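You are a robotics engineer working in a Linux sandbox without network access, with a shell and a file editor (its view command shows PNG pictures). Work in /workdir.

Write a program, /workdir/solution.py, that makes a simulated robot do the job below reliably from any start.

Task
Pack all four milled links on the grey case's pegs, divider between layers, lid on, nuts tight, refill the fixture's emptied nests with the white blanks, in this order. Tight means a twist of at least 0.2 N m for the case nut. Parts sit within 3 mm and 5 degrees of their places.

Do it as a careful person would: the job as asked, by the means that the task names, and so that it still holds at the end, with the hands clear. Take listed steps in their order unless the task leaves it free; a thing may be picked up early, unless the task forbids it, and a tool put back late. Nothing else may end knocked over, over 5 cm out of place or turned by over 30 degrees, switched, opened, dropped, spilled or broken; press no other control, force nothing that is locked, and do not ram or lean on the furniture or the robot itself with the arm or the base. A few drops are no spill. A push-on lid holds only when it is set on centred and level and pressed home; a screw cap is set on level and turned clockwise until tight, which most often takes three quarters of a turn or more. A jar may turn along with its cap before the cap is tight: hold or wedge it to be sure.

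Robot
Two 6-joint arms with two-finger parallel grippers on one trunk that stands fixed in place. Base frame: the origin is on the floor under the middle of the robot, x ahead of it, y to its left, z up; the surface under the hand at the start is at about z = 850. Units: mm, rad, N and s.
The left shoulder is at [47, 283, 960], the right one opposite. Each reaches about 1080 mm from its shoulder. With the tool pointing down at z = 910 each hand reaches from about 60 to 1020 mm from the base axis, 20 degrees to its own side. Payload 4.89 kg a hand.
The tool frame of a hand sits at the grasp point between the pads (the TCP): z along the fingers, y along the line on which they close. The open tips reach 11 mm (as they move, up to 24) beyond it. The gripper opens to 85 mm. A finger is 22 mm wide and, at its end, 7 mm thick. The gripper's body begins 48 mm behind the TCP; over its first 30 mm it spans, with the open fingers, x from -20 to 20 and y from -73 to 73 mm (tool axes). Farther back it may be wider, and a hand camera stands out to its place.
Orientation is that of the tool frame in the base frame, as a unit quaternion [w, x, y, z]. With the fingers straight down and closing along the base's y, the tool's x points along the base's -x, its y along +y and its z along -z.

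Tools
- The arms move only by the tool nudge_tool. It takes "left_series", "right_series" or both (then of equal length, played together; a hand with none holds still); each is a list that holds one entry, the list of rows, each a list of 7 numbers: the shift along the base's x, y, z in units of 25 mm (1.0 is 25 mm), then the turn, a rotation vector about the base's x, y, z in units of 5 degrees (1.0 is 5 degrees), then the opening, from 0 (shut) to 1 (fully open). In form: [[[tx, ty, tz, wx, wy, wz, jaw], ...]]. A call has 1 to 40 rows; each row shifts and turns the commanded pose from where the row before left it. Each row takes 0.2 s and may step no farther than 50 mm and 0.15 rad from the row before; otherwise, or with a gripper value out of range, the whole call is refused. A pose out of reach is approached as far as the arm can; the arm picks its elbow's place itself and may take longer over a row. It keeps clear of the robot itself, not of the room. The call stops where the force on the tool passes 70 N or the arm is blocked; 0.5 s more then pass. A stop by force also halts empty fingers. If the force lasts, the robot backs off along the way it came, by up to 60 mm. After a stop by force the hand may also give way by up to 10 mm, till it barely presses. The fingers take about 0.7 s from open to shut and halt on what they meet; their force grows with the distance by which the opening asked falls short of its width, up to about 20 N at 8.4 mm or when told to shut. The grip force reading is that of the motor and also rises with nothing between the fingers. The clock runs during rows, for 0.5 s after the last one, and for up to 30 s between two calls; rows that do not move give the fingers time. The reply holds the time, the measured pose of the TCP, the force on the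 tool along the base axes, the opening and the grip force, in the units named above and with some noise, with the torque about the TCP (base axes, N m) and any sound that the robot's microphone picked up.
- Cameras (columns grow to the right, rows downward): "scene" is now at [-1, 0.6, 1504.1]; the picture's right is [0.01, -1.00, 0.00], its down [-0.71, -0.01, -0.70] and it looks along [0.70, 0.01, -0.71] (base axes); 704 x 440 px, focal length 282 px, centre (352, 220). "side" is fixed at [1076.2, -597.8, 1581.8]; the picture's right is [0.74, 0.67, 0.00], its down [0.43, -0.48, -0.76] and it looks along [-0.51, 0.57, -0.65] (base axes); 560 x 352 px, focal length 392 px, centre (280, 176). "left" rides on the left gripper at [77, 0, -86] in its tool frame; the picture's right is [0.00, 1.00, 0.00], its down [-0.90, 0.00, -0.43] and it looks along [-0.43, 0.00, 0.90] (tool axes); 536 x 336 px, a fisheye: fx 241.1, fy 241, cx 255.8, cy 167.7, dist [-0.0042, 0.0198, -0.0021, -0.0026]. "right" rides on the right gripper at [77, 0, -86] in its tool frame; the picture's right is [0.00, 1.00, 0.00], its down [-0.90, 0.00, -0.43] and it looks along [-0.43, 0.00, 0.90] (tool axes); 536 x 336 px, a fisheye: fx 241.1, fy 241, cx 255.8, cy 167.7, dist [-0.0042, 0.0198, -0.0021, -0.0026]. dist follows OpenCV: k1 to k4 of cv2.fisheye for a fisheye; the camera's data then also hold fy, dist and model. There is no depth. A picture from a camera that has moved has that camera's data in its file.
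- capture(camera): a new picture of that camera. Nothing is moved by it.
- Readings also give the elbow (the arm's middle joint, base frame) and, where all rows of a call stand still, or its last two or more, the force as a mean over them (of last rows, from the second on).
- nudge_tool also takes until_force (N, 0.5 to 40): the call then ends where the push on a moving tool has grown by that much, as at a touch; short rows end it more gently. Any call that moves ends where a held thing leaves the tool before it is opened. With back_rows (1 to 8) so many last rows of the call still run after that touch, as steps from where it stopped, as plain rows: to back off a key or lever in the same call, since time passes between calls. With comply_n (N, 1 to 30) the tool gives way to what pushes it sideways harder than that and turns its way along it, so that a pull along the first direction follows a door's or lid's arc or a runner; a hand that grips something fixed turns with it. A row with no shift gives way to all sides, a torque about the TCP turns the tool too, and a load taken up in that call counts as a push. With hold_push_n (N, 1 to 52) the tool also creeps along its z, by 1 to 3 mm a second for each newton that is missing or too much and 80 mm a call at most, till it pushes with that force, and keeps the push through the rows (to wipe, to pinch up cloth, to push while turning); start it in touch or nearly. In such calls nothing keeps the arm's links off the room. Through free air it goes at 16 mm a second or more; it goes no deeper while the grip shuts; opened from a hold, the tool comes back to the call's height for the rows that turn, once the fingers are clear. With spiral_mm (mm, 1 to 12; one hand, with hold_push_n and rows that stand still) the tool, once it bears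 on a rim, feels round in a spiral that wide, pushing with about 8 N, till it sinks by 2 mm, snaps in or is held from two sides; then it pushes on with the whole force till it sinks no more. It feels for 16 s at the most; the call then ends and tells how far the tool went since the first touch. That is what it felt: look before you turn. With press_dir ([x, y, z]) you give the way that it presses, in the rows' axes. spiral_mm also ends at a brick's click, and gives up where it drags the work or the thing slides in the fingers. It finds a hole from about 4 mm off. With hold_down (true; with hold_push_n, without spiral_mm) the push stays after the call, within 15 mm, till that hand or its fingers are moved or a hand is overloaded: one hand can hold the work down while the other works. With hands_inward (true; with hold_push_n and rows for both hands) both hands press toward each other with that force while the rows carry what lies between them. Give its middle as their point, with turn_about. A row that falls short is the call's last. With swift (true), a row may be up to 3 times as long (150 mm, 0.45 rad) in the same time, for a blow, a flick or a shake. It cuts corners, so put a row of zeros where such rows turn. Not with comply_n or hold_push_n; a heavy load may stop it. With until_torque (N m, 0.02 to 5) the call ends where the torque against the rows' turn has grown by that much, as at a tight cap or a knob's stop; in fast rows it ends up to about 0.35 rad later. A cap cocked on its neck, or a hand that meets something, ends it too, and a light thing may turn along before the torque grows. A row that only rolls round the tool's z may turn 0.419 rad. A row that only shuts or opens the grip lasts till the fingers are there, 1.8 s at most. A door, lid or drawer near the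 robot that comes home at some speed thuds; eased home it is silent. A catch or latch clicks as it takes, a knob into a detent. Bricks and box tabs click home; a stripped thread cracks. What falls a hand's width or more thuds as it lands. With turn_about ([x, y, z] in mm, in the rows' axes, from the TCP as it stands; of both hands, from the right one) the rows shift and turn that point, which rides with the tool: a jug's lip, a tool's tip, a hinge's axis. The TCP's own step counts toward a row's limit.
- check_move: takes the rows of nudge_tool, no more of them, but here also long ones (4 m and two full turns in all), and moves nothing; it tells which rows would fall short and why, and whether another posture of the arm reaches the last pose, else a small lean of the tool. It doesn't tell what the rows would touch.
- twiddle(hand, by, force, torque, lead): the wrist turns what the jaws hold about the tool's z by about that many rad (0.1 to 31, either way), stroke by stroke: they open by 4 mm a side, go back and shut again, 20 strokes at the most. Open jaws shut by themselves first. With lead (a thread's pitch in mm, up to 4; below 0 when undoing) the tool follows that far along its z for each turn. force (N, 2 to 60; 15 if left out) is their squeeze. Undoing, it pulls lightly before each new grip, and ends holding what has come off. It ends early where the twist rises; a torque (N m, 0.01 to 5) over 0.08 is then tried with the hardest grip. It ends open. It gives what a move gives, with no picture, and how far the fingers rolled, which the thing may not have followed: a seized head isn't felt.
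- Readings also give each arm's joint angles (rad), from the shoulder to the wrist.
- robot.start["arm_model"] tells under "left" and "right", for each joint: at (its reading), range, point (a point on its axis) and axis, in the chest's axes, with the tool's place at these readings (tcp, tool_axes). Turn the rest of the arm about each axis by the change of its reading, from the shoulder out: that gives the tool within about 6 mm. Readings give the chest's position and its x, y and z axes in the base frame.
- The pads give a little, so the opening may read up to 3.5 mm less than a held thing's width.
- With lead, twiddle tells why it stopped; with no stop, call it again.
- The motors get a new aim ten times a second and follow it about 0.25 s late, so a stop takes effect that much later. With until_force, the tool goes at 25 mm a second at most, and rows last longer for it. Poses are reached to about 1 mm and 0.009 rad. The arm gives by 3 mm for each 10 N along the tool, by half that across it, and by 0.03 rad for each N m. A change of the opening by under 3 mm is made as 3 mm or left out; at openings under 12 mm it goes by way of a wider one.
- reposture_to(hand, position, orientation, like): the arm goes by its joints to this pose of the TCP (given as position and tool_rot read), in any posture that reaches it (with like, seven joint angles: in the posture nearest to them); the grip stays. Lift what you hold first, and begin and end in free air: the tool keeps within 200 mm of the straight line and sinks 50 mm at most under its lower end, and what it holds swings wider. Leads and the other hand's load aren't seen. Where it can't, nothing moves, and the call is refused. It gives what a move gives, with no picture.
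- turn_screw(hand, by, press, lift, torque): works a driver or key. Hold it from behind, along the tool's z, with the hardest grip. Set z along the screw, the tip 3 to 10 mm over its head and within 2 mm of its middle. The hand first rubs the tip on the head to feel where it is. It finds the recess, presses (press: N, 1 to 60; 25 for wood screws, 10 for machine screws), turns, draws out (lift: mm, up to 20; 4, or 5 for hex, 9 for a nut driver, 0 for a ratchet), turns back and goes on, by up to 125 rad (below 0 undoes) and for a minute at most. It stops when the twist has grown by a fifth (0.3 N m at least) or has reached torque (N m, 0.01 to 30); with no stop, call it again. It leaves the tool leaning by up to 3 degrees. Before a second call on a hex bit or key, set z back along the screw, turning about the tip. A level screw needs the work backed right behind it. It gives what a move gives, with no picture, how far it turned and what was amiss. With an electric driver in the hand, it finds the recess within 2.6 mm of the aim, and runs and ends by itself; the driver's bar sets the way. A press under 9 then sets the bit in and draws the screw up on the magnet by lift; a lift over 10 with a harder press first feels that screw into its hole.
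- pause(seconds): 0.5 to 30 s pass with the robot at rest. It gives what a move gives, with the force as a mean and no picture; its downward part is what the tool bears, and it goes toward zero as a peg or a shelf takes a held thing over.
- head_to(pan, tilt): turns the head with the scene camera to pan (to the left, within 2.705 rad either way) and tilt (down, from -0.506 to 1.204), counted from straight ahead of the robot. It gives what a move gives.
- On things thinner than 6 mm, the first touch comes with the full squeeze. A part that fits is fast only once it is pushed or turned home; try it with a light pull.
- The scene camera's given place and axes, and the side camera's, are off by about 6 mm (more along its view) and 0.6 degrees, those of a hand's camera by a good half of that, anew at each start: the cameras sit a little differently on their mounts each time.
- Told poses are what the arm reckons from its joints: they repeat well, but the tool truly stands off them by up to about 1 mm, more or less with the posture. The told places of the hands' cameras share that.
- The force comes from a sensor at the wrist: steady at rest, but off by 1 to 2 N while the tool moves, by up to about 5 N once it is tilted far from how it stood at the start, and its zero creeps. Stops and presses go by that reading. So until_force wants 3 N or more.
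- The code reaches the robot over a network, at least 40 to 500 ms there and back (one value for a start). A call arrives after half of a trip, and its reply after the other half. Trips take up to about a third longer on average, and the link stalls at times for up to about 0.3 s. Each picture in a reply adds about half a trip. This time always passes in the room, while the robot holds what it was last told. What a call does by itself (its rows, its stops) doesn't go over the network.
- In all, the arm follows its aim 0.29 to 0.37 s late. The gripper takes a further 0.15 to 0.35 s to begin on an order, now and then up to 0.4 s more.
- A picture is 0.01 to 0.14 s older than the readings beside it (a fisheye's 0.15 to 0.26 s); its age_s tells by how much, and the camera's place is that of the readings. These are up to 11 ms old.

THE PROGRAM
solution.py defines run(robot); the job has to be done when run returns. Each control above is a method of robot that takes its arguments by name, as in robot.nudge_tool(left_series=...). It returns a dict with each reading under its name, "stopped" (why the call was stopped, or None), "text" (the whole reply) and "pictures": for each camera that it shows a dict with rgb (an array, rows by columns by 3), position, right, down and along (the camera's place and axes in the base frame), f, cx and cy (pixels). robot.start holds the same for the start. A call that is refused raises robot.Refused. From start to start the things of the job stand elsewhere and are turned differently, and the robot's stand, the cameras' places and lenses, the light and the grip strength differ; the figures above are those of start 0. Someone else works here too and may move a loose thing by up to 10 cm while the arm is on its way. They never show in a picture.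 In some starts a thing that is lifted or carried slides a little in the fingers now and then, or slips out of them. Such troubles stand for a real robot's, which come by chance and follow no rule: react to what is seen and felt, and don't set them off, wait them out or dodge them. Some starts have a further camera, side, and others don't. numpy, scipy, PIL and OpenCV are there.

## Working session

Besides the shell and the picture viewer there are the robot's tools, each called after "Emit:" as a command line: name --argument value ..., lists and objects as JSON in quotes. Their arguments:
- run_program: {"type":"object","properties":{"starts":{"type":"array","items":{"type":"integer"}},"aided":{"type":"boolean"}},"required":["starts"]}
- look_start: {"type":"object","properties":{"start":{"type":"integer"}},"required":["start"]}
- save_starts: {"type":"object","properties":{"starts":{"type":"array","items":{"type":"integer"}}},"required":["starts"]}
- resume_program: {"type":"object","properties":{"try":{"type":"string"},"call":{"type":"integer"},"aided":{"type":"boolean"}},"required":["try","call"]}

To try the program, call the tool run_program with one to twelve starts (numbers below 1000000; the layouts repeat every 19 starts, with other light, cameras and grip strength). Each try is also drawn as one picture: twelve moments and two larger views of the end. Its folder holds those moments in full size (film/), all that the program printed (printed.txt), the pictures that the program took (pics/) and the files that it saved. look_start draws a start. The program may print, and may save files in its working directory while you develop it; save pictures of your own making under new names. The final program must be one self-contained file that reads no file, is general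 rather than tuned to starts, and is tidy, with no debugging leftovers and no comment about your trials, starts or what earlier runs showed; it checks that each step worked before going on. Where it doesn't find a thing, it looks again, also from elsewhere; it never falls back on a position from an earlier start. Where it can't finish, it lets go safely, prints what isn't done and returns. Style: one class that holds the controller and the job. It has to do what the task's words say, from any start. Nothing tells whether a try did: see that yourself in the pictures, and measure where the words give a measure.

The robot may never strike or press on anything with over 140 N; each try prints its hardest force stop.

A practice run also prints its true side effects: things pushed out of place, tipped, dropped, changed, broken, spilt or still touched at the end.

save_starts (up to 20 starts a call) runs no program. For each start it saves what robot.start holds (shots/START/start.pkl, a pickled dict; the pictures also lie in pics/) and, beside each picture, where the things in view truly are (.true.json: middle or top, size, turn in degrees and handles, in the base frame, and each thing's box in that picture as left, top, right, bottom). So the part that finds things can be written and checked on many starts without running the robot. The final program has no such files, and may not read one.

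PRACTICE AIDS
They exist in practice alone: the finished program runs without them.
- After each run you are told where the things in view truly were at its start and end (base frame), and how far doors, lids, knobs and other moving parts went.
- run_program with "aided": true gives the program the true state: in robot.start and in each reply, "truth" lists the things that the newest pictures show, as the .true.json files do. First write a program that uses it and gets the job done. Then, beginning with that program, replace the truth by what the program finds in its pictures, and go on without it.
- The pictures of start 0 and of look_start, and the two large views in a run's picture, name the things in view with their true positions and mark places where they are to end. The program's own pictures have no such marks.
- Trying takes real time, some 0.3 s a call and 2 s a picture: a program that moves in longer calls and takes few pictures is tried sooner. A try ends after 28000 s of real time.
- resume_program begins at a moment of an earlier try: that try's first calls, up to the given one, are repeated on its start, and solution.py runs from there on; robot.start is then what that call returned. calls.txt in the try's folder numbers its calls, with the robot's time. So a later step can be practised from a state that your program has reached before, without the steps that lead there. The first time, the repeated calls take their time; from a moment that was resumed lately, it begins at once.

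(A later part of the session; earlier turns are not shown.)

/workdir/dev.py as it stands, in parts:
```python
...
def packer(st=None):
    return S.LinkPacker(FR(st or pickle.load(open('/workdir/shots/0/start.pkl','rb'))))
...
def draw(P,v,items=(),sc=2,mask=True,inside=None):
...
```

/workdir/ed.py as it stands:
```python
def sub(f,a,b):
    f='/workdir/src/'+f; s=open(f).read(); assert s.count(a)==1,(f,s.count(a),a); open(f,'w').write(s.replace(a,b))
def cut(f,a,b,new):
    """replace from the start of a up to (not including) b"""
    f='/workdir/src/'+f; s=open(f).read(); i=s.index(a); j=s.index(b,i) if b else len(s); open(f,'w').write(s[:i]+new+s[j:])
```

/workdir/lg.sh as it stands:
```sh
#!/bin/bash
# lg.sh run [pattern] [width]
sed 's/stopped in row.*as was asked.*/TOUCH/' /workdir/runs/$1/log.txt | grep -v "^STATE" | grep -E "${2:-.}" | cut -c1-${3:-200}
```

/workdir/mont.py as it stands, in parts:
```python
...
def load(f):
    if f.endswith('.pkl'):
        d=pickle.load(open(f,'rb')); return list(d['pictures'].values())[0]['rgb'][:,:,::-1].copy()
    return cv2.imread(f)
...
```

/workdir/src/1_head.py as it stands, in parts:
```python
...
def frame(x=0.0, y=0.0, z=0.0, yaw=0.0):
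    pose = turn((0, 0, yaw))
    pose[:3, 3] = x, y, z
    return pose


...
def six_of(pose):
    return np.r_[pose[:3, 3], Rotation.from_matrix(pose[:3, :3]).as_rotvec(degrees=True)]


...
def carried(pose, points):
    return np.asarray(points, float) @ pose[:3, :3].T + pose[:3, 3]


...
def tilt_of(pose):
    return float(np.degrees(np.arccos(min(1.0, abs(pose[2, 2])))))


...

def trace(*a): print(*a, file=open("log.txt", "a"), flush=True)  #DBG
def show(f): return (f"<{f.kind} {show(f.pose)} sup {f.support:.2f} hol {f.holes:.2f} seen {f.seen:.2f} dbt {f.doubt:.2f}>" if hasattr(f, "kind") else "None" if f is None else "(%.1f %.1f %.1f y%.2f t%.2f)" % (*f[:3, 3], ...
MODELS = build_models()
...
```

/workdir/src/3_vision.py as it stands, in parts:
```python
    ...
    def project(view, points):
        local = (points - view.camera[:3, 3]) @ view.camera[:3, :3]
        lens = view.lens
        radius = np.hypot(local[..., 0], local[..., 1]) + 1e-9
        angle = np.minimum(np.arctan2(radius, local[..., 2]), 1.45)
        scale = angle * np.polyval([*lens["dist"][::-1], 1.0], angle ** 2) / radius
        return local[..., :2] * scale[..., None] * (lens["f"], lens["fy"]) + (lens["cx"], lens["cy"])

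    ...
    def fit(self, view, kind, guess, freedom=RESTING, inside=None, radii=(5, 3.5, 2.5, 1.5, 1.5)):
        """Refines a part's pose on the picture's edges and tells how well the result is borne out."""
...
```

```bash
cd /workdir && ./lg.sh 012_start6 . 250 | awk '/===== lid/{p=1} p' | grep -v "picture" | head -48
```

```text
===== lid None 310.9 call 192
  sightings <lid (612.9 -174.1 851.4 y-89.15 t0.02) sup 1.00 hol 1.00 seen 1.00 dbt 0.23> <lid (769.9 -107.1 840.1 y1.11 t0.04) sup 0.55 hol 0.12 seen 0.72 dbt 0.79>
  pick look right False <lid (613.7 -173.8 850.2 y-89.25 t0.08) sup 1.00 hol 0.00 seen 0.61 dbt 0.10>
  pick look right True <lid (613.8 -173.8 850.0 y-89.24 t0.11) sup 1.00 hol 1.00 seen 0.73 dbt 0.08>
  grip right lid (618.6 -173.7 878.3 y0.76 t25.39) short -0.8 width 60.0 24.7 [-0.6, 0.6, 0.9]
   move right (754.8 -37.5 950.3 y-90.29 t25.52) -> (678.9 -113.1 953.4 y-39.32 t25.27) [-0.7, 0.2, -0.7] 8.7 stopped in row 6 (right hand): the held thing left the tool; the commanded pose is now the measured one
!!!!! SETBACK the lid slipped out of the fingers call 203 (675.3 -110.3 925.4 y-129.41 t0.28)
  fallen <lid (651.4 -137.2 864.6 y66.92 t10.21) sup 0.98 hol 0.94 seen 1.00 dbt 0.11> <lid (731.0 -119.4 898.2 y-0.05 t6.50) sup 0.57 hol 0.06 seen 0.68 dbt 0.30> <lid (786.7 47.0 838.5 y90.17 t3.11) sup 0.56 hol 0.10 seen 0.69 dbt 0.67>
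  pick look right False <lid (651.6 -137.3 864.1 y66.92 t10.43) sup 0.99 hol 1.00 seen 0.81 dbt 0.12>
  pick look right True <lid (651.7 -137.1 864.5 y-113.15 t10.84) sup 0.99 hol 1.00 seen 0.82 dbt 0.11> <lid (767.2 -65.8 869.8 y175.37 t4.49) sup 0.65 hol 1.00 seen 0.37 dbt 0.87>
  grip right lid (650.8 -138.8 893.0 y-22.47 t15.81) short 0.3 width 60.0 24.4 [-0.4, -0.1, -0.2]
  held <lid (755.6 -32.0 922.1 y179.69 t0.23) sup 0.97 hol 1.00 seen 0.70 dbt 0.15> change [-0.01  0.17 -0.75 -0.01  0.36  0.14]
  near <case (755.5 28.2 850.3 y-0.11 t0.02) sup 1.00 hol 0.00 seen 0.52 dbt 0.10>
  seat (755.5 28.2 893.3 y-0.11 t0.02)
   settle 4 0.34
   move right (755.6 23.5 917.9 y-90.55 t25.37) -> (755.6 23.5 938.3 y-90.79 t25.32) [0.5, -0.4, -0.7] 60.0 TOUCH
  probe 0 0 short 15.5 off [ 0.05 -0.  ] [0.5, -0.4, -0.7] [0.05, 0.06, 0.04]
   settle 0 0.23
   move right (755.6 23.6 917.7 y-90.44 t25.35) -> (755.8 23.8 938.2 y-90.32 t25.32) [0.2, -1.1, 1.0] 60.0 TOUCH
  probe 0 0 short 15.4 off [0.25 0.3 ] [0.2, -1.1, 1.0] [0.14, -0.15, 0.02]
   settle 0 0.18
   move right (756.2 23.5 917.8 y-90.47 t25.35) -> (756.2 23.3 938.5 y-90.51 t25.25) [0.1, -1.1, 0.2] 60.0 TOUCH
  probe 1 0 short 15.7 off [ 0.65 -0.2 ] [0.1, -1.1, 0.2] [0.05, -0.02, -0.01]
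   settle 1 0.29
   move right (754.9 23.6 917.9 y-90.41 t25.41) -> (754.9 23.8 938.3 y-90.27 t25.50) [-0.2, -0.3, 0.0] 60.0 TOUCH
  probe -1 0 short 15.5 off [-0.65  0.3 ] [-0.2, -0.3, 0.0] [0.05, -0.09, 0.01]
  held <lid (755.4 -30.8 922.5 y179.58 t0.19) sup 0.96 hol 1.00 seen 0.70 dbt 0.15> change [ 0.01  0.02  0.03  0.01 -0.01 -0.02]
  near <case (755.4 28.5 850.1 y-0.20 t0.02) sup 1.00 hol 0.00 seen 0.51 dbt 0.11>
  seat (755.4 28.5 893.1 y-0.20 t0.02)
   settle 0 0.23
   move right (755.8 24.4 917.6 y-90.52 t25.35) -> (755.7 24.5 938.3 y-90.36 t25.34) [-0.3, -0.6, 0.2] 60.0 TOUCH
  probe 0.5 0.9 short 15.7 off [0.25 0.64] [-0.3, -0.6, 0.2] [0.06, -0.09, 0.01]
   settle 2 0.39
   move right (755.2 23.2 917.7 y-90.51 t25.33) -> (755.3 23.2 922.2 y-90.55 t25.34) [0.8, -0.9, 0.3] 60.0 TOUCH
  probe -0.5 -0.9 short -0.4 off [-0.15 -0.66] [0.8, -0.9, 0.3] [0.06, 0.03, 0.0]
  near <closed case (755.9 29.5 850.3 y-0.24 t0.09) sup 0.90 hol 0.00 seen 0.80 dbt 0.08>
  placed <lid (756.0 29.7 893.2 y-0.22 t0.63) sup 0.92 hol 0.65 seen 0.74 dbt 0.12> [ 0.01  0.1  -0.05 -0.53  0.07  0.03]
===== nut None 395.4 call 251
  sightings <nut (585.1 -33.7 845.8 y0.00 t0.01) sup 1.00 hol 1.00 seen 1.00 dbt 1.23> <nut (607.5 27.4 846.5 y0.00 t0.00) sup 1.00 hol 1.00 seen 1.00 dbt 1.02> <nut (496.3 381.6 848.9 y0.00 t0.00) sup 0.63 hol 0.56 seen 1.00 dbt 1.46>
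  pick look left False <nut (608.3 26.9 849.2 y0.00 t0.00) sup 1.00 hol 1.00 seen 1.00 dbt 0.14> <nut (586.4 -33.4 849.2 y0.00 t0.01) sup 0.98 hol 1.00 seen 1.00 dbt 0.12>
  pick look left True <nut (586.4 -33.3 849.2 y-0.00 t0.01) sup 1.00 hol 1.00 seen 1.00 dbt 0.12>
  grip left nut (586.4 -33.3 876.7 y-0.00 t0.00) short 0.4 width 26.1 25.0 [0.1, 0.1, 1.0]
   move left (837.9 -5.5 953.2 y-90.00 t0.16) -> (830.2 -6.1 993.6 y-87.73 t0.47) [0.3, -0.3, 0.0] 26.1 
!!!!! SETBACK the left arm did not reach its goal call 263 None
   move left (837.9 -5.5 953.2 y-90.00 t0.16) -> (831.3 -6.3 993.3 y-88.22 t0.58) [-0.1, 0.1, 0.0] 26.1 
!!!!! SETBACK the left arm did not reach its goal call 264 None
   move left (837.9 -5.5 953.2 y-90.00 t0.16) -> (832.6 -5.2 993.1 y-88.70 t0.47) [0.4, -0.1, -0.2] 26.1 
!!!!! SETBACK the left arm did not reach its goal call 265 None
```

```bash
cd /workdir && for s in 3 8; do ./lg.sh 012_start$s . 260 | grep -B3 -A9 "link slipped" | grep -v "^  near"; echo; done; grep -h -o "stopped in row[^[]*left[^[]*" runs/012_start8/log.txt | grep -v "force on the tool changed" | head -3
```

```text
  pick look right True <link (807.0 -450.3 853.6 y-87.06 t0.03) sup 1.00 hol 1.00 seen 1.00 dbt 0.08>
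  grip right link (807.3 -457.1 882.0 y-87.06 t25.47) short 0.1 width 31.5 22.5 [-1.4, -0.1, -0.4]
   move right (807.4 -457.0 952.9 y-87.09 t25.43) -> (807.1 -456.7 953.4 y-87.13 t25.34) [-0.4, 0.1, -0.6] 0.0 stopped in row 2 (right hand): the held thing left the tool; the commanded pose is now the measured one
!!!!! SETBACK the link slipped out of the fingers call 93 (806.8 -450.1 924.8 y-87.08 t0.13)
   picture 25 right (798.7 -450.8 1002.6 y-0.12 t10.21) 85.1 t 165.7
  fallen <link (790.7 -459.1 853.6 y-81.98 t1.68) sup 1.00 hol 1.00 seen 1.00 dbt 0.36> <link (682.6 -561.5 923.8 y-87.07 t7.21) sup 0.68 hol 0.47 seen 1.00 dbt 0.98> <link (718.0 -592.8 929.5 y-7.12 t7.88) sup 0.58 hol 0.53 seen 1.00 dbt 0.90>
   picture 26 right (792.4 -465.0 953.1 y-81.59 t23.78) 85.1 t 170.7
  pick look right False <link (790.6 -458.7 853.9 y-81.72 t0.81) sup 1.00 hol 1.00 seen 1.00 dbt 0.53>
   picture 27 right (791.6 -465.1 912.4 y-81.63 t24.75) 85.1 t 172.5
  pick look right True <link (791.4 -459.1 852.7 y-81.60 t1.69) sup 1.00 hol 1.00 seen 1.00 dbt 0.36>
  grip right link (791.9 -465.3 881.3 y-81.60 t24.06) short -0.4 width 31.5 22.3 [-0.3, 0.3, -0.5]
   picture 28 right (727.6 -157.2 957.4 y-89.98 t25.40) 31.5 t 184.0
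  held <link (728.1 -149.7 926.0 y-89.78 t0.54) sup 0.88 hol 0.75 seen 0.78 dbt 0.23> change [-1.1  -0.02 -3.79 -0.75  0.14  0.23]

  grip left link (855.7 0.6 955.3 y89.93 t25.41) short -0.8 width 31.6 31.8 [0.5, 0.1, 0.5]
   move left (855.6 -0.0 978.9 y89.91 t25.42) -> (856.0 0.6 979.5 y89.94 t25.42) [0.0, 0.0, -0.6] 0.0 stopped in row 3 (left hand): the held thing left the tool; the commanded pose is now the measured one
!!!!! SETBACK the link slipped out of the fingers call 123 (856.0 1.4 951.8 y89.96 t0.16)
   picture 32 left (855.8 34.0 999.3 y90.04 t25.48) 85.0 t 260.6
  fallen <link (857.2 -0.0 932.4 y-89.81 t6.78) sup 0.80 hol 1.00 seen 1.00 dbt 0.48> <link (827.4 -3.1 947.2 y-90.94 t6.45) sup 0.69 hol 0.47 seen 1.00 dbt 0.30> <link (958.7 10.5 924.7 y-90.29 t7.98) sup 0.72 hol 0.61 seen 0.77 dbt 0.90> <link (881.5 -88.6 9
   picture 33 right (854.2 -4.3 1020.2 y-89.39 t20.48) 84.6 t 272.3
  pick look right False <link (857.4 0.4 931.3 y-90.13 t4.84) sup 0.85 hol 1.00 seen 1.00 dbt 0.54> <link (888.7 -84.1 927.1 y179.30 t1.40) sup 0.56 hol 0.55 seen 1.00 dbt 1.05>
   picture 34 right (857.1 -4.5 989.0 y-90.05 t20.79) 84.6 t 274.9
  pick look right True <link (857.2 -0.2 930.6 y-90.12 t6.67) sup 0.88 hol 1.00 seen 1.00 dbt 0.43> <link (949.5 2.5 935.6 y-84.91 t6.78) sup 0.77 hol 0.70 seen 0.60 dbt 1.48>
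  grip right link (857.4 -3.7 959.7 y-90.12 t18.85) short -0.4 width 31.6 31.9 [-0.5, 0.1, 1.8]
   picture 35 right (734.3 -157.3 957.0 y-89.64 t25.81) 31.6 t 286.6
  held <link (735.1 -149.7 928.2 y-89.72 t1.18) sup 0.85 hol 0.70 seen 0.79 dbt 0.22> change [-0.63  0.05 -0.64 -0.04 -1.36  0.08]

stopped in row 3 (left hand): the held thing left the tool; the commanded pose is now the measured one
```

```bash
cd /workdir && ./lg.sh 012_start3 . 200 | awk '/===== blank/{p=1} p' | grep -v -E "settle|   move|near <|pick look|sightings" | sed -E 's/ off \[.*//' | awk '/probe/{printf "%s,%s:%s ", $2,$3,$5; next} /pushed/{printf "P%s ", $2; next} /picture/{printf "pic%s ", $2; next} {print}' | cut -c1-260 | head -70
```

```text
===== blank None 849.1 call 468
pic59 pic60   grip left blank (568.9 148.7 878.1 y-1.72 t38.00) short 0.1 width 31.5 23.0 [-0.7, -0.8, 0.2]
pic61   held <blank (816.5 1.2 964.9 y89.98 t0.61) sup 1.00 hol 0.00 seen 0.38 dbt 0.31> change [ 0.79  0.05  3.43 -0.47  0.25  0.1 ]
  seat (905.4 0.6 926.9 y89.93 t0.05)
0,0:4.16 P4.16 0,0:11.36 1,0:11.96 -1,0:14.86 pic62   held <blank (815.6 0.0 962.8 y89.95 t0.40) sup 1.00 hol 0.00 seen 0.39 dbt 0.30> change [ 0.08 -0.1   0.31 -0.28  0.04 -0.04]
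  held level <blank (815.5 -0.0 962.5 y89.96 t0.15) sup 1.00 hol 0.00 seen 0.38 dbt 0.15> change [-0.   -0.02  0.06 -0.    0.01 -0.02]
  seat (905.4 0.5 926.7 y89.93 t0.07)
0.5,0.9:4.41 P4.41 -0.5,-0.9:18.51 -0.5,0.9:4.51 P4.41 0.5,-0.9:16.11 pic63   held <blank (816.0 -0.7 961.7 y90.06 t0.44) sup 1.00 hol 0.00 seen 0.39 dbt 0.30> change [ 0.12 -0.08  0.3  -0.32 -0.06 -0.01]
  held level <blank (815.9 -0.8 961.5 y90.10 t0.24) sup 1.00 hol 0.00 seen 0.38 dbt 0.15> change [ 0.04  0.01  0.04 -0.    0.    0.03]
  seat (905.5 0.6 926.7 y89.96 t0.07)
0.0,0.0:16.8 1.8,0.0:20.6 -1.8,0.0:21.0 0.9,1.62:5.8 P5.7 pic64   held <blank (816.1 0.3 960.7 y90.00 t0.73) sup 1.00 hol 0.00 seen 0.38 dbt 0.30> change [ 0.08  0.   -0.8  -0.24 -0.6   0.06]
  held level <blank (816.1 0.6 961.3 y89.93 t0.11) sup 1.00 hol 0.00 seen 0.39 dbt 0.14> change [ 0.34  0.02 -0.16 -0.   -0.03 -0.01]
  seat (905.3 0.6 926.5 y89.97 t0.03)
-0.9,-1.62:16.25 -0.9,1.62:15.25 0.9,-1.62:16.25 !!!!! SETBACK the blank did not go into its place call 595 (564.7 149.0 868.0 y-1.86 t0.21)
pic65   fallen <blank (561.0 147.8 856.1 y1.34 t2.01) sup 1.00 hol 0.00 seen 1.00 dbt 0.66> <blank (583.2 234.4 853.3 y-4.92 t1.17) sup 0.97 hol 0.00 seen 0.76 dbt 0.45> <blank (600.3 151.1 863.6 y2.60 t11.
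pic66 pic67   grip left blank (566.6 148.1 880.0 y1.42 t37.84) short 0.4 width 31.9 22.5 [-1.2, -0.6, 0.2]
pic68   held <blank (816.0 0.4 963.5 y89.95 t0.29) sup 1.00 hol 0.00 seen 0.40 dbt 0.30> change [ 0.48  0.12  2.04  0.   -0.22 -0.08]
  held level <blank (815.9 -0.2 961.7 y90.09 t0.36) sup 0.94 hol 0.00 seen 0.40 dbt 0.16> change [-0.17  0.2   0.24 -0.    0.03  0.06]
  seat (905.6 0.1 926.9 y89.96 t0.05)
0,0:9.53 P3.03 pic69   placed <blank (906.4 -0.3 923.7 y90.25 t0.30) sup 0.90 hol 0.00 seen 0.81 dbt 0.35> [-0.97 -0.52 -3.18  0.02 -0.37  0.39]
!!!!! SETBACK the blank does not sit in its place call 621 (905.8 0.7 926.8 y89.86 t0.07)
pic70   fallen <blank (934.2 -83.1 936.5 y-0.05 t9.65) sup 0.98 hol 0.00 seen 1.00 dbt 0.62> <blank (906.0 -0.2 924.4 y-89.74 t4.69) sup 0.88 hol 0.00 seen 1.00 dbt 0.51> <blank (845.0 31.9 950.6 y89.13 t1.
pic71 pic72   grip left blank (906.4 2.5 953.5 y89.93 t35.81) short -0.1 width 31.5 22.9 [-2.2, 0.5, 0.5]
pic73   held <blank (816.1 2.7 967.8 y89.95 t1.36) sup 1.00 hol 0.00 seen 0.32 dbt 0.34> change [ 1.57 -0.    5.83 -0.51  1.37  0.02]
  seat (905.6 0.5 926.9 y90.01 t0.02)
0,0:15.8 0,0:14.0 1,0:16.2 -1,0:11.2 pic74   held <blank (815.9 -0.2 962.4 y89.79 t0.66) sup 1.00 hol 0.00 seen 0.32 dbt 0.33> change [ 0.02 -0.11  0.1  -0.25  0.28 -0.09]
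  held level <blank (815.8 -0.2 962.3 y89.78 t0.33) sup 1.00 hol 0.00 seen 0.32 dbt 0.23> change [-0.01 -0.04  0.04 -0.    0.01 -0.09]
  seat (905.4 0.4 927.0 y89.99 t0.01)
0.5,0.9:4.32 P4.22 -0.5,-0.9:16.52 -0.5,0.9:11.72 0.5,-0.9:16.72 pic75   held <blank (814.7 -0.7 961.3 y90.18 t0.37) sup 1.00 hol 0.00 seen 0.32 dbt 0.33> change [ 0.03 -0.12 -0.13 -0.35  0.14 -0.04]
  held level <blank (814.6 -0.7 961.4 y90.18 t0.19) sup 1.00 hol 0.00 seen 0.32 dbt 0.23> change [ 0.08 -0.03 -0.01 -0.01  0.   -0.03]
  seat (905.6 0.5 926.6 y89.90 t0.05)
0.0,0.0:4.72 P4.82 1.8,0.0:18.72 -1.8,0.0:16.42 0.9,1.62:4.82 P4.52 pic76   held <blank (816.1 0.1 961.3 y89.82 t0.19) sup 1.00 hol 0.00 seen 0.31 dbt 0.49> change [-0.07 -0.06 -0.17 -0.17  0.17 -0.11]
  held level <blank (816.0 0.2 961.5 y89.78 t0.17) sup 1.00 hol 0.00 seen 0.31 dbt 0.46> change [-0.03 -0.05 -0.01 -0.    0.   -0.14]
  seat (905.7 0.5 926.7 y90.00 t0.01)
-0.9,-1.62:14.84 -0.9,1.62:4.64 P4.64 0.9,-1.62:18.44 !!!!! SETBACK the blank did not go into its place call 746 (566.0 148.2 858.8 y-1.64 t0.19)
pic77   fallen <blank (563.6 148.9 855.0 y-1.05 t1.26) sup 1.00 hol 0.00 seen 1.00 dbt 0.66> <blank (583.0 234.4 853.5 y-4.95 t1.56) sup 0.95 hol 0.00 seen 0.76 dbt 0.46> <blank (534.4 153.5 914.1 y-0.45 t5
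pic78 pic79   grip left blank (568.5 149.0 879.8 y-1.10 t36.90) short -0.4 width 31.9 22.8 [-1.3, -0.6, 0.3]
pic80   held <blank (816.3 0.5 964.2 y89.86 t0.48) sup 1.00 hol 0.00 seen 0.40 dbt 0.30> change [ 0.46 -0.02  2.36 -0.41  0.1  -0.15]
  held level <blank (816.2 -0.3 962.1 y89.69 t0.07) sup 1.00 hol 0.00 seen 0.40 dbt 0.18> change [-0.34  0.04  0.24 -0.    0.03 -0.32]
  seat (905.7 0.3 926.9 y89.89 t0.06)
0,0:2.97 P2.77 pic81   placed <blank (906.3 -0.0 925.3 y90.02 t0.37) sup 0.94 hol 0.00 seen 0.81 dbt 0.34> [-0.7  -0.32 -1.58 -0.1  -0.47  0.18]
===== blank None 1239.0 call 771
pic82 pic83   grip left blank (602.7 234.3 878.9 y-4.47 t25.51) short -0.7 width 31.5 22.6 [-1.3, -0.2, 0.5]
pic84   held <blank (816.3 356.9 965.1 y-89.94 t0.85) sup 1.00 hol 0.00 seen 0.67 dbt 0.26> change [-0.13 -0.16  3.5  -0.46  0.68  0.16]
  seat (905.8 356.3 927.0 y90.07 t0.07)
0,0:4.59 P4.19 0,0:3.89 P3.79 1,0:3.89 P3.89 -1,0:3.89 P3.89 pic85   held <blank (815.4 355.9 962.0 y-89.91 t0.73) sup 1.00 hol 0.00 seen 0.67 dbt 0.26> change [-0.08 -0.17  0.17 -0.62  0.69  0.1 ]
  held level <blank (815.6 355.9 961.8 y-89.92 t0.17) sup 1.00 hol 0.00 seen 0.67 dbt 0.09> change [-0.1  -0.01  0.05 -0.01  0.04  0.09]
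  seat (905.7 356.6 926.8 y89.97 t0.08)
0.5,0.9:4.23 P4.03 -0.5,-0.9:4.13 P4.03 -0.5,0.9:7.83 P4.13 0.5,-0.9:4.23 P4.03 pic86   held <blank (814.9 356.6 962.0 y-89.90 t0.21) sup 1.00 hol 0.00 seen 0.67 dbt 0.26> change [ 0.06 -0.08  0.27 -0.35  0.48  0.03]
  held level <blank (815.0 356.6 961.8 y-89.90 t0.39) sup 1.00 hol 0.00 seen 0.67 dbt 0.09> change [ 0.05  0.01  0.14 -0.01  0.03  0.03]
  seat (905.3 356.3 926.9 y90.00 t0.06)
0.0,0.0:4.04 P3.94 1.8,0.0:3.94 P3.84 -1.8,0.0:18.24 0.9,1.62:3.84 P3.84 pic87   held <blank (815.6 356.6 961.7 y-90.09 t0.32) sup 1.00 hol 0.00 seen 0.67 dbt 0.26> change [-0.02  0.    0.18  0.02  0.28  0.04]
  held level <blank (815.6 356.6 961.6 y-90.09 t0.08) sup 1.00 hol 0.00 seen 0.67 dbt 0.09> change [-0.03 -0.    0.1   0.    0.01  0.04]
  seat (905.7 356.2 926.8 y89.96 t0.07)
-0.9,-1.62:4.1 P4.1 -0.9,1.62:4.0 P4.0 0.9,-1.62:4.1 P3.9 !!!!! SETBACK the blank did not go into its place call 889 (584.9 235.0 853.6 y-4.38 t0.20)
pic88   fallen <blank (583.4 235.4 855.9 y-4.51 t1.79) sup 1.00 hol 0.00 seen 1.00 dbt 0.64>
pic89 pic90   grip left blank (604.2 235.4 879.1 y-4.41 t26.55) short 0.4 width 32.3 22.8 [-1.7, -0.2, 1.1]
pic91   held <blank (816.7 355.7 964.6 y-90.77 t2.00) sup 1.00 hol 0.00 seen 0.69 dbt 0.29> change [-0.28  0.34  2.95  1.96 -0.37 -0.46]
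  seat (905.7 356.0 926.9 y90.08 t0.06)
0,0:3.87 P3.27 pic92   placed <blank (906.4 356.8 926.7 y89.89 t0.36) sup 0.83 hol 0.00 seen 1.00 dbt 0.31> [ 0.12 -0.65  0.08 -0.02 -0.29 -0.03]
DONE 1437.9
```

```bash
cd /workdir && cat > hz.py <<'EOF'
import re,sys,glob
for d in sorted(sum((glob.glob(f'/workdir/runs/{r}_*') for r in sys.argv[1:]),[])):
    out=[]; cur=None
    for l in open(d+'/log.txt'):
        if l.startswith('calibrate'): out.append(l.split()[1][0]+':'+' '.join(l[l.index('[')+1:l.index(']')].split()[2:3])+'/'+l[l.index('(')+1:].split()[2])
        m=re.match(r'  grip (\w)\w+ (\w+) .* t([\d.]+)\) short (\S+)',l)
        if m: cur=dict(n=m[1]+' '+m[2][:3],z=[],p=[]); 
        m=re.match(r'  held (level |again )?<.*change \[(.*)\]',l)
        if m and cur and not cur['p']: cur['z'].append(m[2].split()[2])
        if l.startswith('  probe') and cur: cur['p'].append(l.split()[4])
        if l.startswith('  pushed') and cur: cur['p'][-1]+='p'+l.split()[1]
        if l.startswith('  placed') and cur: out.append(f"{cur['n']} dz {'/'.join(cur['z'])} n{len(cur['p'])} s{cur['p'][-1]}"); cur=None
    print(d.split('_')[-1],' | '.join(out))
EOF
python3 hz.py 012
```

```text
start1 r:-10.47/850.2 | l:2.11/850.1 | r lin dz 1.36/0.47 n1 s0.74 | r lin dz 0.54/0.21 n1 s0.79 | l div dz -0.65 n1 s-0.67 | l lin dz -0.52/-0.13 n1 s-0.35 | l lin dz -1.27/-0.79 n1 s0.24 | r lid dz 2.23 n1 s3.47p2.57 | r nut dz 0.41/0.05 n6 s4.36p0.26 | l nut dz -0.66/-0.06 n1 s0.43 | l bla dz -0.38/-0.16 n1 s0.85 | l bla dz -0.86/-0.66 n1 s-0.28
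start15 r:4.46/849.3 | l:0.72/849.9 | r lin dz -1.45/-0.48 n1 s-0.42 | r lin dz -1.03/-0.34 n1 s-0.82 | r div dz -3.66 n2 s0.01 | l lin dz -0.5/-0.24 n1 s-0.74 | l lin dz -4.96 n1 s0.93 | r lid dz -0.65 n1 s0.15 | r nut dz -0.43/-0.07 n2 s0.36 | l nut dz -1.03/-0.11 n2 s0.29 | l bla dz -0.75/-0.23 n1 s3.76p2.26 | l bla dz -0.94/-0.59 n2 s0.17
start21 r:7.5/849.3 | l:-3.89/849.4 | r lin dz -0.78/-0.02 n1 s-0.56 | r lin dz -0.99/-0.03 n1 s-0.34 | l div dz -0.33 n1 s-1.06 | l lin dz -0.43/-0.05 n1 s-0.67 | l lin dz -0.92/-0.5 n1 s-0.13 | r lid dz -0.05 n1 s-0.63 | r nut dz -0.45/-0.1 n3 s0.86 | l nut dz -1.38/-0.12 n2 s0.62 | l bla dz -0.94/-0.25 n1 s0.13 | l bla dz -1.24/-0.68 n1 s0.06Traceback (most recent call last):
  File "/workdir/hz.py", line 5, in <module>
    if l.startswith('calibrate'): out.append(l.split()[1][0]+':'+' '.join(l[l.index('[')+1:l.index(']')].split()[2:3])+'/'+l[l.index('(')+1:].split()[2])
                                                                                           ~~~~~~~^^^^^
ValueError: substring not found
```

```bash
cd /workdir && cat > t5.py <<'EOF'
import sys; from dev import *
run=sys.argv[1]; P=packer(); st=pickle.load(open(sorted(glob.glob(f'runs/{run}/state*.pkl'))[0],'rb')); P.mount_error=st['mount_error']
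fs=sorted(f for f in glob.glob(f'runs/{run}/pics/*.png') if not f.split('/')[-1].startswith('000'))
ims=[]
for a in sys.argv[2:]:
    n,kind,x,y,z,yaw,w=a.split(','); v=png(P,fs[int(n)-1],float(w)); T=S.frame(*map(float,(x,y,z,yaw)))
    f=P.fit(v,kind,T,S.IN_HAND); print(d(f))
    u=P.project(v,S.carried(T,S.MODELS[kind][:,:3]))*4; im=draw(P,v,[f],sc=4); c=u.mean(0).astype(int)
    im=cv2.copyMakeBorder(im,400,400,400,400,0); ims.append(im[c[1]+400-380:c[1]+400+380,c[0]+400-300:c[0]+400+300])
cv2.imwrite('v/a.png',np.hstack(ims))
EOF
python3 t5.py 012_start3 84,blank,816.3,356.9,962,-90,31.5 61,blank,816.5,1.2,962,90,31.5
```

```text
blank [816.3 356.9 965.1] yaw -89.93 tilt 0.82 sup 1.00 holes 0.00 seen 0.67 doubt 0.26
blank [816.5   1.2 964.9] yaw 89.98 tilt 0.55 sup 1.00 holes 0.00 seen 0.38 doubt 0.31
```

View /workdir/v/a.png

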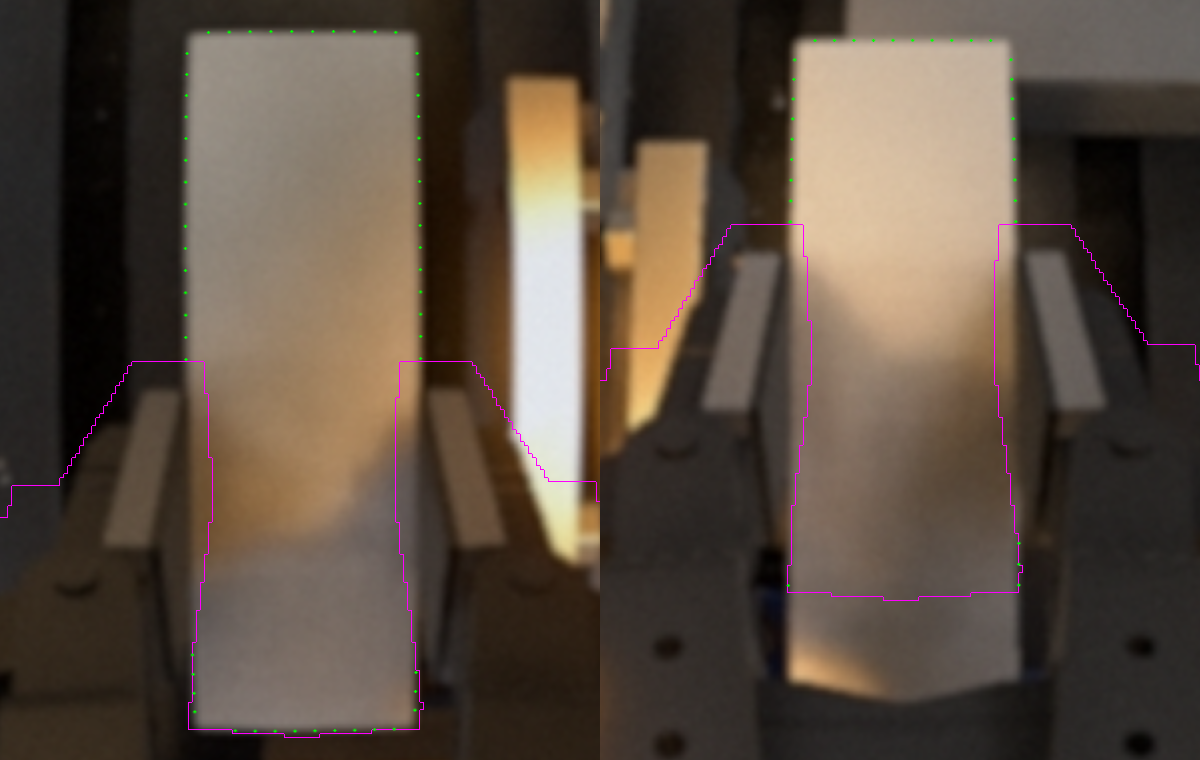

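```bash
cd /workdir && sed -i "s/^    for l in open(d+'\/log.txt'):/    for l in open(d+'\/log.txt').read().replace('\\\\n  -',' -').replace('\\\\n   0',' 0').splitlines():/" hz.py && python3 - <<'EOF'
s=open('/workdir/hz.py').read()
s=s.replace("if l.startswith('calibrate'):","if l.startswith('calibrate') and ']' in l:")
open('/workdir/hz.py','w').write(s)
from ed import *
sub('1_head.py','def trace(*a):','np.set_printoptions(suppress=True, linewidth=200)  #DBG\ndef trace(*a):')
EOF
python3 hz.py 012 | tail -3 | cut -c1-700
cat > t6.py <<'EOF'
import sys,re; from dev import *
from scipy.spatial.transform import Rotation
def cases(run):
    P=packer(); st=pickle.load(open(f'runs/{run}/state1.pkl','rb')); P.mount_error=st['mount_error']
    fs=sorted(f for f in glob.glob(f'runs/{run}/pics/*.png') if not f.split('/')[-1].startswith('000'))
    first=False
    for l in open(f'runs/{run}/log.txt'):
        if l.startswith('  grip'): first=True
        m=re.match(r'   picture (\d+) (\w+) \(.*\) (\S+) t',l)
        if m: n,w=int(m[1]),float(m[3])
        m=re.match(r'  held <(\w+) \((\S+) (\S+) (\S+) y(\S+) t.*change \[(.*)\]',l)
        if m and first:
            first=False; ch=np.array(m[6].split(),float); T=S.frame(*map(float,m.groups()[1:5]))@S.frame(*-ch[:3],-ch[5])
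            yield P,png(P,fs[n-1],w),m[1],T
if __name__=='__main__':
  for run in sorted(os.path.basename(x) for x in glob.glob('runs/012_*')):
    rows={g:[] for g in (1,1.6,2.2)}
    for P,v,kind,T in cases(run):
        for g in rows:
            im=v.lens['rgb'].astype(np.float32)/255
            v2=types.SimpleNamespace(**vars(v)); v2.image=cv2.GaussianBlur(255*im**g,(0,0),0.7); v2.faint=v.faint*(1 if g==1 else 0.4)
            f=P.fit(v2,kind,T,S.IN_HAND); c=S.six_of(np.linalg.inv(T)@f.pose); rows[g].append(f'{kind[:2]}{v.hand[0]} {c[2]:+.1f}/{S.tilt_of(f.pose):.1f}')
    print(run)
    for g in rows: print('  ',g,' '.join(rows[g]))
EOF
python3 t6.py
```

```text
start3 r:4.57/849.9 | r lin dz -2.11/-0.99 n2 s-0.37 | r lin dz -3.79 n4 s-1.04 | r div dz -3.08 n1 s-0.51 | l lin dz 2.3/0.4 n2 s0.76 | l lin dz 3.29 n5 s3.3p3.1 | r lid dz -0.46 n1 s-0.2 | r nut dz -6.13/0.85 n13 s3.12p0.42 | l nut dz 1.12/0.08 n5 s4.38p0.58 | l bla dz 2.04/0.24 n1 s9.53p3.03 | l bla dz 2.36/0.24 n1 s2.97p2.77 | l bla dz 2.95 n1 s3.87p3.27
start6 r:0.62/850.3 | l:-4.85/849.2 | r lin dz -1.15/-0.64 n6 s-0.63 | r lin dz -2.82 n4 s4.97p-1.43 | l div dz -0.5 n1 s-0.09 | l lin dz -0.91/-0.39 n1 s-0.17 | l lin dz -3.94 n1 s-0.95 | r lid dz -0.75 n6 s-0.4
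start8 r:5.15/848.9 | l:8.13/850.1 | r lin dz -1.31/-0.54 n1 s-0.3 | r lin dz -0.9/-0.32 n1 s-0.33 | r div dz -0.19 n1 s-0.34 | r lin dz -0.64/-0.22 n1 s-0.19 | l lin dz -1.6/-7.64 n4 s-0.8 | r lid dz -0.44 n1 s-0.46 | r nut dz -0.57/-0.15 n2 s4.39p0.69 | l nut dz -0.91/-0.12 n1 s4.19p0.39 | l bla dz -1.11/-0.48 n2 s-0.42 | l bla dz -3.38 n1 s-0.44
012_start1
   1 lir +1.3/0.6 lir +0.6/0.4 dil -0.6/0.9 lil -0.5/1.2 lil -1.3/1.4 lir +2.2/0.6 nur +1.2/0.7 nul -0.6/0.9 bll -0.4/0.7 bll -0.9/0.4
   1.6 lir +1.0/1.3 lir +0.3/1.3 dil -1.0/0.9 lil -0.7/1.2 lil -1.5/1.7 lir +2.0/0.5 nur +1.0/0.4 nul +1.3/1.9 bll -1.3/0.6 bll -1.4/0.8
   2.2 lir +0.6/2.1 lir -0.2/1.9 dil -1.4/0.7 lil -0.9/1.2 lil -1.5/1.9 lir +1.7/0.3 nur +0.2/0.2 nul +0.4/1.7 bll -2.0/0.7 bll -1.7/1.2
012_start15
   1 lir -1.5/1.7 lir -1.0/1.9 dir -3.6/4.8 lil -0.5/0.6 lil -5.0/5.0 lir -0.6/0.3 nur -0.4/1.0 nul -0.9/0.4 bll -0.8/0.5 bll -1.0/0.9
   1.6 lir -1.8/2.3 lir -1.3/2.1 dir -4.1/5.2 lil -0.7/0.6 lil -5.1/5.3 lir -0.7/0.3 nur -1.0/0.9 nul -1.3/0.4 bll -1.9/0.4 bll -1.4/1.6
   2.2 lir -2.0/2.8 lir -1.5/2.6 dir -5.0/6.5 lil -0.9/0.1 lil -5.3/5.5 lir -0.9/0.2 nur -1.3/0.8 nul -1.3/0.6 bll -2.6/0.4 bll -1.7/2.0
012_start21
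   1 lir -0.8/1.6 lir -1.0/2.6 dil -0.3/1.1 lil -0.4/2.0 lil -0.9/1.3 lir -0.1/0.1 nur -0.5/0.8 nul -1.3/0.8 bll -1.0/0.7 bll -1.3/1.9
   1.6 lir -1.1/2.3 lir -1.3/3.3 dil -0.5/0.9 lil -0.5/2.1 lil -1.0/1.5 lir -0.1/0.1 nur -1.2/0.5 nul -2.1/0.5 bll -1.5/0.9 bll -1.5/2.3
   2.2 lir -1.3/2.7 lir -1.5/3.7 dil -0.7/0.9 lil -0.6/2.3 lil -1.0/1.6 lir -0.2/0.1 nur -2.5/0.3 nul -2.1/0.7 bll -1.9/0.9 bll -1.6/2.5
012_start3
   1 lir -2.1/1.8 lir -3.8/0.7 dir -3.0/3.9 lil +2.3/0.5 lil +3.3/1.7 lir -0.5/0.4 nur -4.9/0.9 nul +1.1/0.4 bll +3.4/0.6 bll +2.1/0.2 bll +5.8/1.4 bll +2.2/0.5 bll +3.5/0.8 bll +3.0/2.0
   1.6 lir -2.3/2.1 lir -4.0/0.5 dir -3.1/3.6 lil +2.0/0.1 lil +3.1/2.6 lir -0.6/0.3 nur -3.9/1.0 nul +1.2/0.2 bll +2.0/0.4 bll +0.2/0.3 bll +4.1/1.5 bll +0.6/0.3 bll +2.7/0.4 bll +2.1/2.9
   2.2 lir -2.5/2.5 lir -4.3/0.7 dir -3.3/3.5 lil +1.5/0.2 lil +2.8/2.6 lir -0.7/0.3 nur -6.5/1.1 nul +0.9/0.2 bll +0.9/0.3 bll -0.8/0.7 bll +2.8/1.5 bll -0.4/0.2 bll +2.1/1.3 bll +1.5/3.3
012_start6
   1 lir -1.1/1.2 lir -2.8/0.3 dil -0.4/0.8 lil -0.9/1.1 lil -4.0/2.8 lir -0.8/0.2
   1.6 lir -1.4/2.2 lir -3.1/0.9 dil -0.8/0.8 lil -1.1/1.6 lil -4.1/3.1 lir -1.0/0.3
   2.2 lir -1.6/2.7 lir -3.3/1.7 dil -1.0/0.7 lil -1.2/1.9 lil -4.2/3.1 lir -1.2/0.6
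012_start8
   1 lir -1.3/1.9 lir -0.9/1.2 dir -0.2/1.5 lir -0.6/1.2 lil -4.1/2.7 lir -0.5/0.5 nur -0.4/0.7 nul -0.9/0.7 bll -1.1/0.1 bll -3.4/3.2
   1.6 lir -1.5/2.1 lir -1.0/1.7 dir -0.3/1.9 lir -0.9/1.6 lil -4.1/3.0 lir -0.6/0.5 nur -0.6/1.1 nul -0.9/1.1 bll -1.6/0.0 bll -3.5/3.5
   2.2 lir -1.8/2.3 lir -1.2/2.1 dir -0.5/2.1 lir -1.0/2.0 lil -4.4/3.8 lir -0.7/0.5 nur -0.9/1.3 nul -1.3/0.5 bll -2.0/0.0 bll -3.7/3.9
```

```bash
cd /workdir && grep -h -A1 "^calibrate" runs/012_start*/log.txt runs/009_start3/printed.txt | grep -v -E "picture|^--" | cut -c1-200; ./lg.sh 012_start3 . 170 | awk '/===== link left nest/{p=1} /===== lid/{p=0} p' | grep -E "near|held|grip|placed|picture" | head -9; ./lg.sh 012_start3 "calibration view" 100 | tail -6
```

```text
calibrate right lid [  1.73   1.79 -10.47  -0.1    0.17  -0.21  -2.37   2.77  10.13   0.15] (560.5 -294.6 850.2 y-90.90 t0.00) miss80 0.984
  sightings <divider (543.9 78.1 853.0 y-86.26 t0.01) sup 1.00 hol 0.00 seen 1.00 dbt 0.51>
calibrate left divider [-0.52 -1.06  2.11 -0.12 -0.41  0.08  0.7  -2.03 -2.59 -0.17] (544.3 80.5 850.1 y-86.09 t0.00) miss80 0.803
calibrate right lid [ 1.98 -0.55  4.46 -0.05  0.22 -0.17  1.64  2.86 -4.35  0.25] (436.9 -263.1 849.3 y-86.09 t0.00) miss80 0.823
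  sightings <divider (552.2 -12.7 851.1 y-88.23 t0.04) sup 1.00 hol 0.00 seen 0.85 dbt 0.33>
calibrate left divider [-0.26 -2.42  0.72 -0.38  0.25  0.08 -0.54  0.57 -0.7   0.14] (552.6 -11.7 849.9 y-88.07 t0.00) miss80 0.667
calibrate right lid [-1.65 -1.19  7.5  -0.15 -0.22  0.03  2.66 -2.5  -6.92 -0.11] (506.0 -248.4 849.3 y85.39 t0.00) miss80 0.533
  sightings <divider (483.7 122.8 846.6 y-75.49 t0.03) sup 1.00 hol 0.00 seen 1.00 dbt 0.13>
calibrate left divider [ 4.82 -1.22 -3.89 -0.17  0.3  -0.23 -2.11  6.07  3.54  0.37] (482.9 129.5 849.4 y-75.20 t0.00) miss80 0.601
calibrate right lid [ 1.27 -1.58  4.57 -0.28 -0.06  0.09  1.66  1.02 -4.53 -0.09] (593.5 -322.0 849.9 y77.95 t0.00) miss80 0.553
  sightings <divider (594.8 36.7 840.1 y-78.64 t0.06) sup 1.00 hol 0.00 seen 0.75 dbt 0.38>
calibrate left divider [ 2.900e-01  3.050e+00 -1.172e+01 -3.300e-01  1.000e-02  2.300e-01
 -6.900e-01  5.100e-01  1.174e+01 -2.500e-01] (597.5 35.8 850.2 y-78.81 t0.00) miss80 0.895
calibrate right lid [ 2.78  5.81  0.62  0.31 -0.02  0.04  4.5   2.98  1.12 -0.15] (613.7 -173.8 850.3 y-89.23 t0.00) miss80 0.895
  sightings <divider (622.9 180.1 848.2 y-89.85 t0.09) sup 0.98 hol 0.00 seen 1.00 dbt 0.29>
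calibrate left divider [ 2.15 -0.31 -4.85  0.15  0.08  0.15 -2.92  2.41  4.   -0.02] (622.2 182.3 849.2 y-89.93 t0.00) miss80 0.678
calibrate right lid [ 0.86  2.04  5.15  0.15  0.33  0.27  3.62  2.4  -4.23 -0.15] (534.5 -307.2 848.9 y88.09 t0.00) miss80 0.618
  sightings <divider (531.8 18.7 850.0 y-87.20 t0.04) sup 1.00 hol 0.00 seen 0.95 dbt 0.36>
calibrate left divider [ 1.99  2.7   8.13 -0.14  0.19  0.17  6.48  2.58 -5.6   0.01] (531.5 19.8 850.1 y-87.24 t0.00) miss80 0.612
calibrate right lid [ 1.18 -1.43  4.26 -0.25 -0.04  0.1   1.54  1.23 -4.22 -0.12] (593.6 -322.0 850.1 y77.93 t0.00) miss80 0.623
  sightings <divider (595.0 36.7 840.1 y-78.52 t0.04) sup 1.00 hol 0.00 seen 0.75 dbt 0.38>
calibrate left divider [  0.41   2.84 -11.4   -0.34  -0.     0.21  -0.87   0.38  11.59  -0.29] (597.6 35.8 850.0 y-78.78 t0.00) miss80 0.837
   picture 37 left (905.3 338.2 1002.4 y-89.82 t25.58) 85.1 t 281.3
  near <left nest (905.8 356.9 927.0 y-0.08 t0.06) sup 0.94 hol 0.98 seen 0.95 dbt 0.07>
  grip left link (905.8 338.5 955.4 y-90.08 t25.55) short 1.2 width 31.5 22.8 [-1.1, -0.1, 0.0]
   picture 38 left (727.4 -82.8 959.4 y89.78 t25.73) 31.5 t 295.0
  held <link (727.3 -100.4 929.2 y89.94 t1.62) sup 0.96 hol 0.95 seen 0.77 dbt 0.28> change [ 0.61  0.42  3.29  0.89 -1.72  0.13]
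  near <case (755.7 -125.2 849.2 y-0.20 t0.02) sup 0.98 hol 0.00 seen 0.78 dbt 0.08>
   picture 39 left (728.4 -81.0 956.2 y89.80 t27.00) 31.5 t 323.4
  held <link (728.8 -98.9 926.8 y89.64 t1.56) sup 0.99 hol 0.97 seen 0.74 dbt 0.28> change [ 0.45 -0.1   0.24 -0.16 -1.21 -0.21]
  held level <link (728.8 -99.0 926.6 y89.63 t0.42) sup 0.99 hol 0.97 seen 0.76 dbt 0.08> change [ 0.36 -0.07  0.06  0.   -0.07 -0.22]
  calibration view <divider (598.2 35.3 838.5 y-78.56 t0.39) sup 0.97 hol 0.00 seen 1.00 dbt 0.12>
  calibration view <divider (593.9 35.5 838.2 y-78.49 t0.26) sup 0.99 hol 0.00 seen 0.91 dbt 0.15>
  calibration view <divider (593.0 35.0 838.2 y-78.78 t0.81) sup 1.00 hol 0.00 seen 0.89 dbt 0.16>
  calibration view <divider (596.3 40.6 838.7 y-78.55 t0.40) sup 0.99 hol 0.00 seen 1.00 dbt 0.07>
  calibration view <divider (592.6 35.2 839.6 y-78.60 t0.30) sup 1.00 hol 0.00 seen 1.00 dbt 0.12>
  calibration view <divider (596.8 30.9 838.7 y-78.52 t0.45) sup 1.00 hol 0.00 seen 1.00 dbt 0.08>
```

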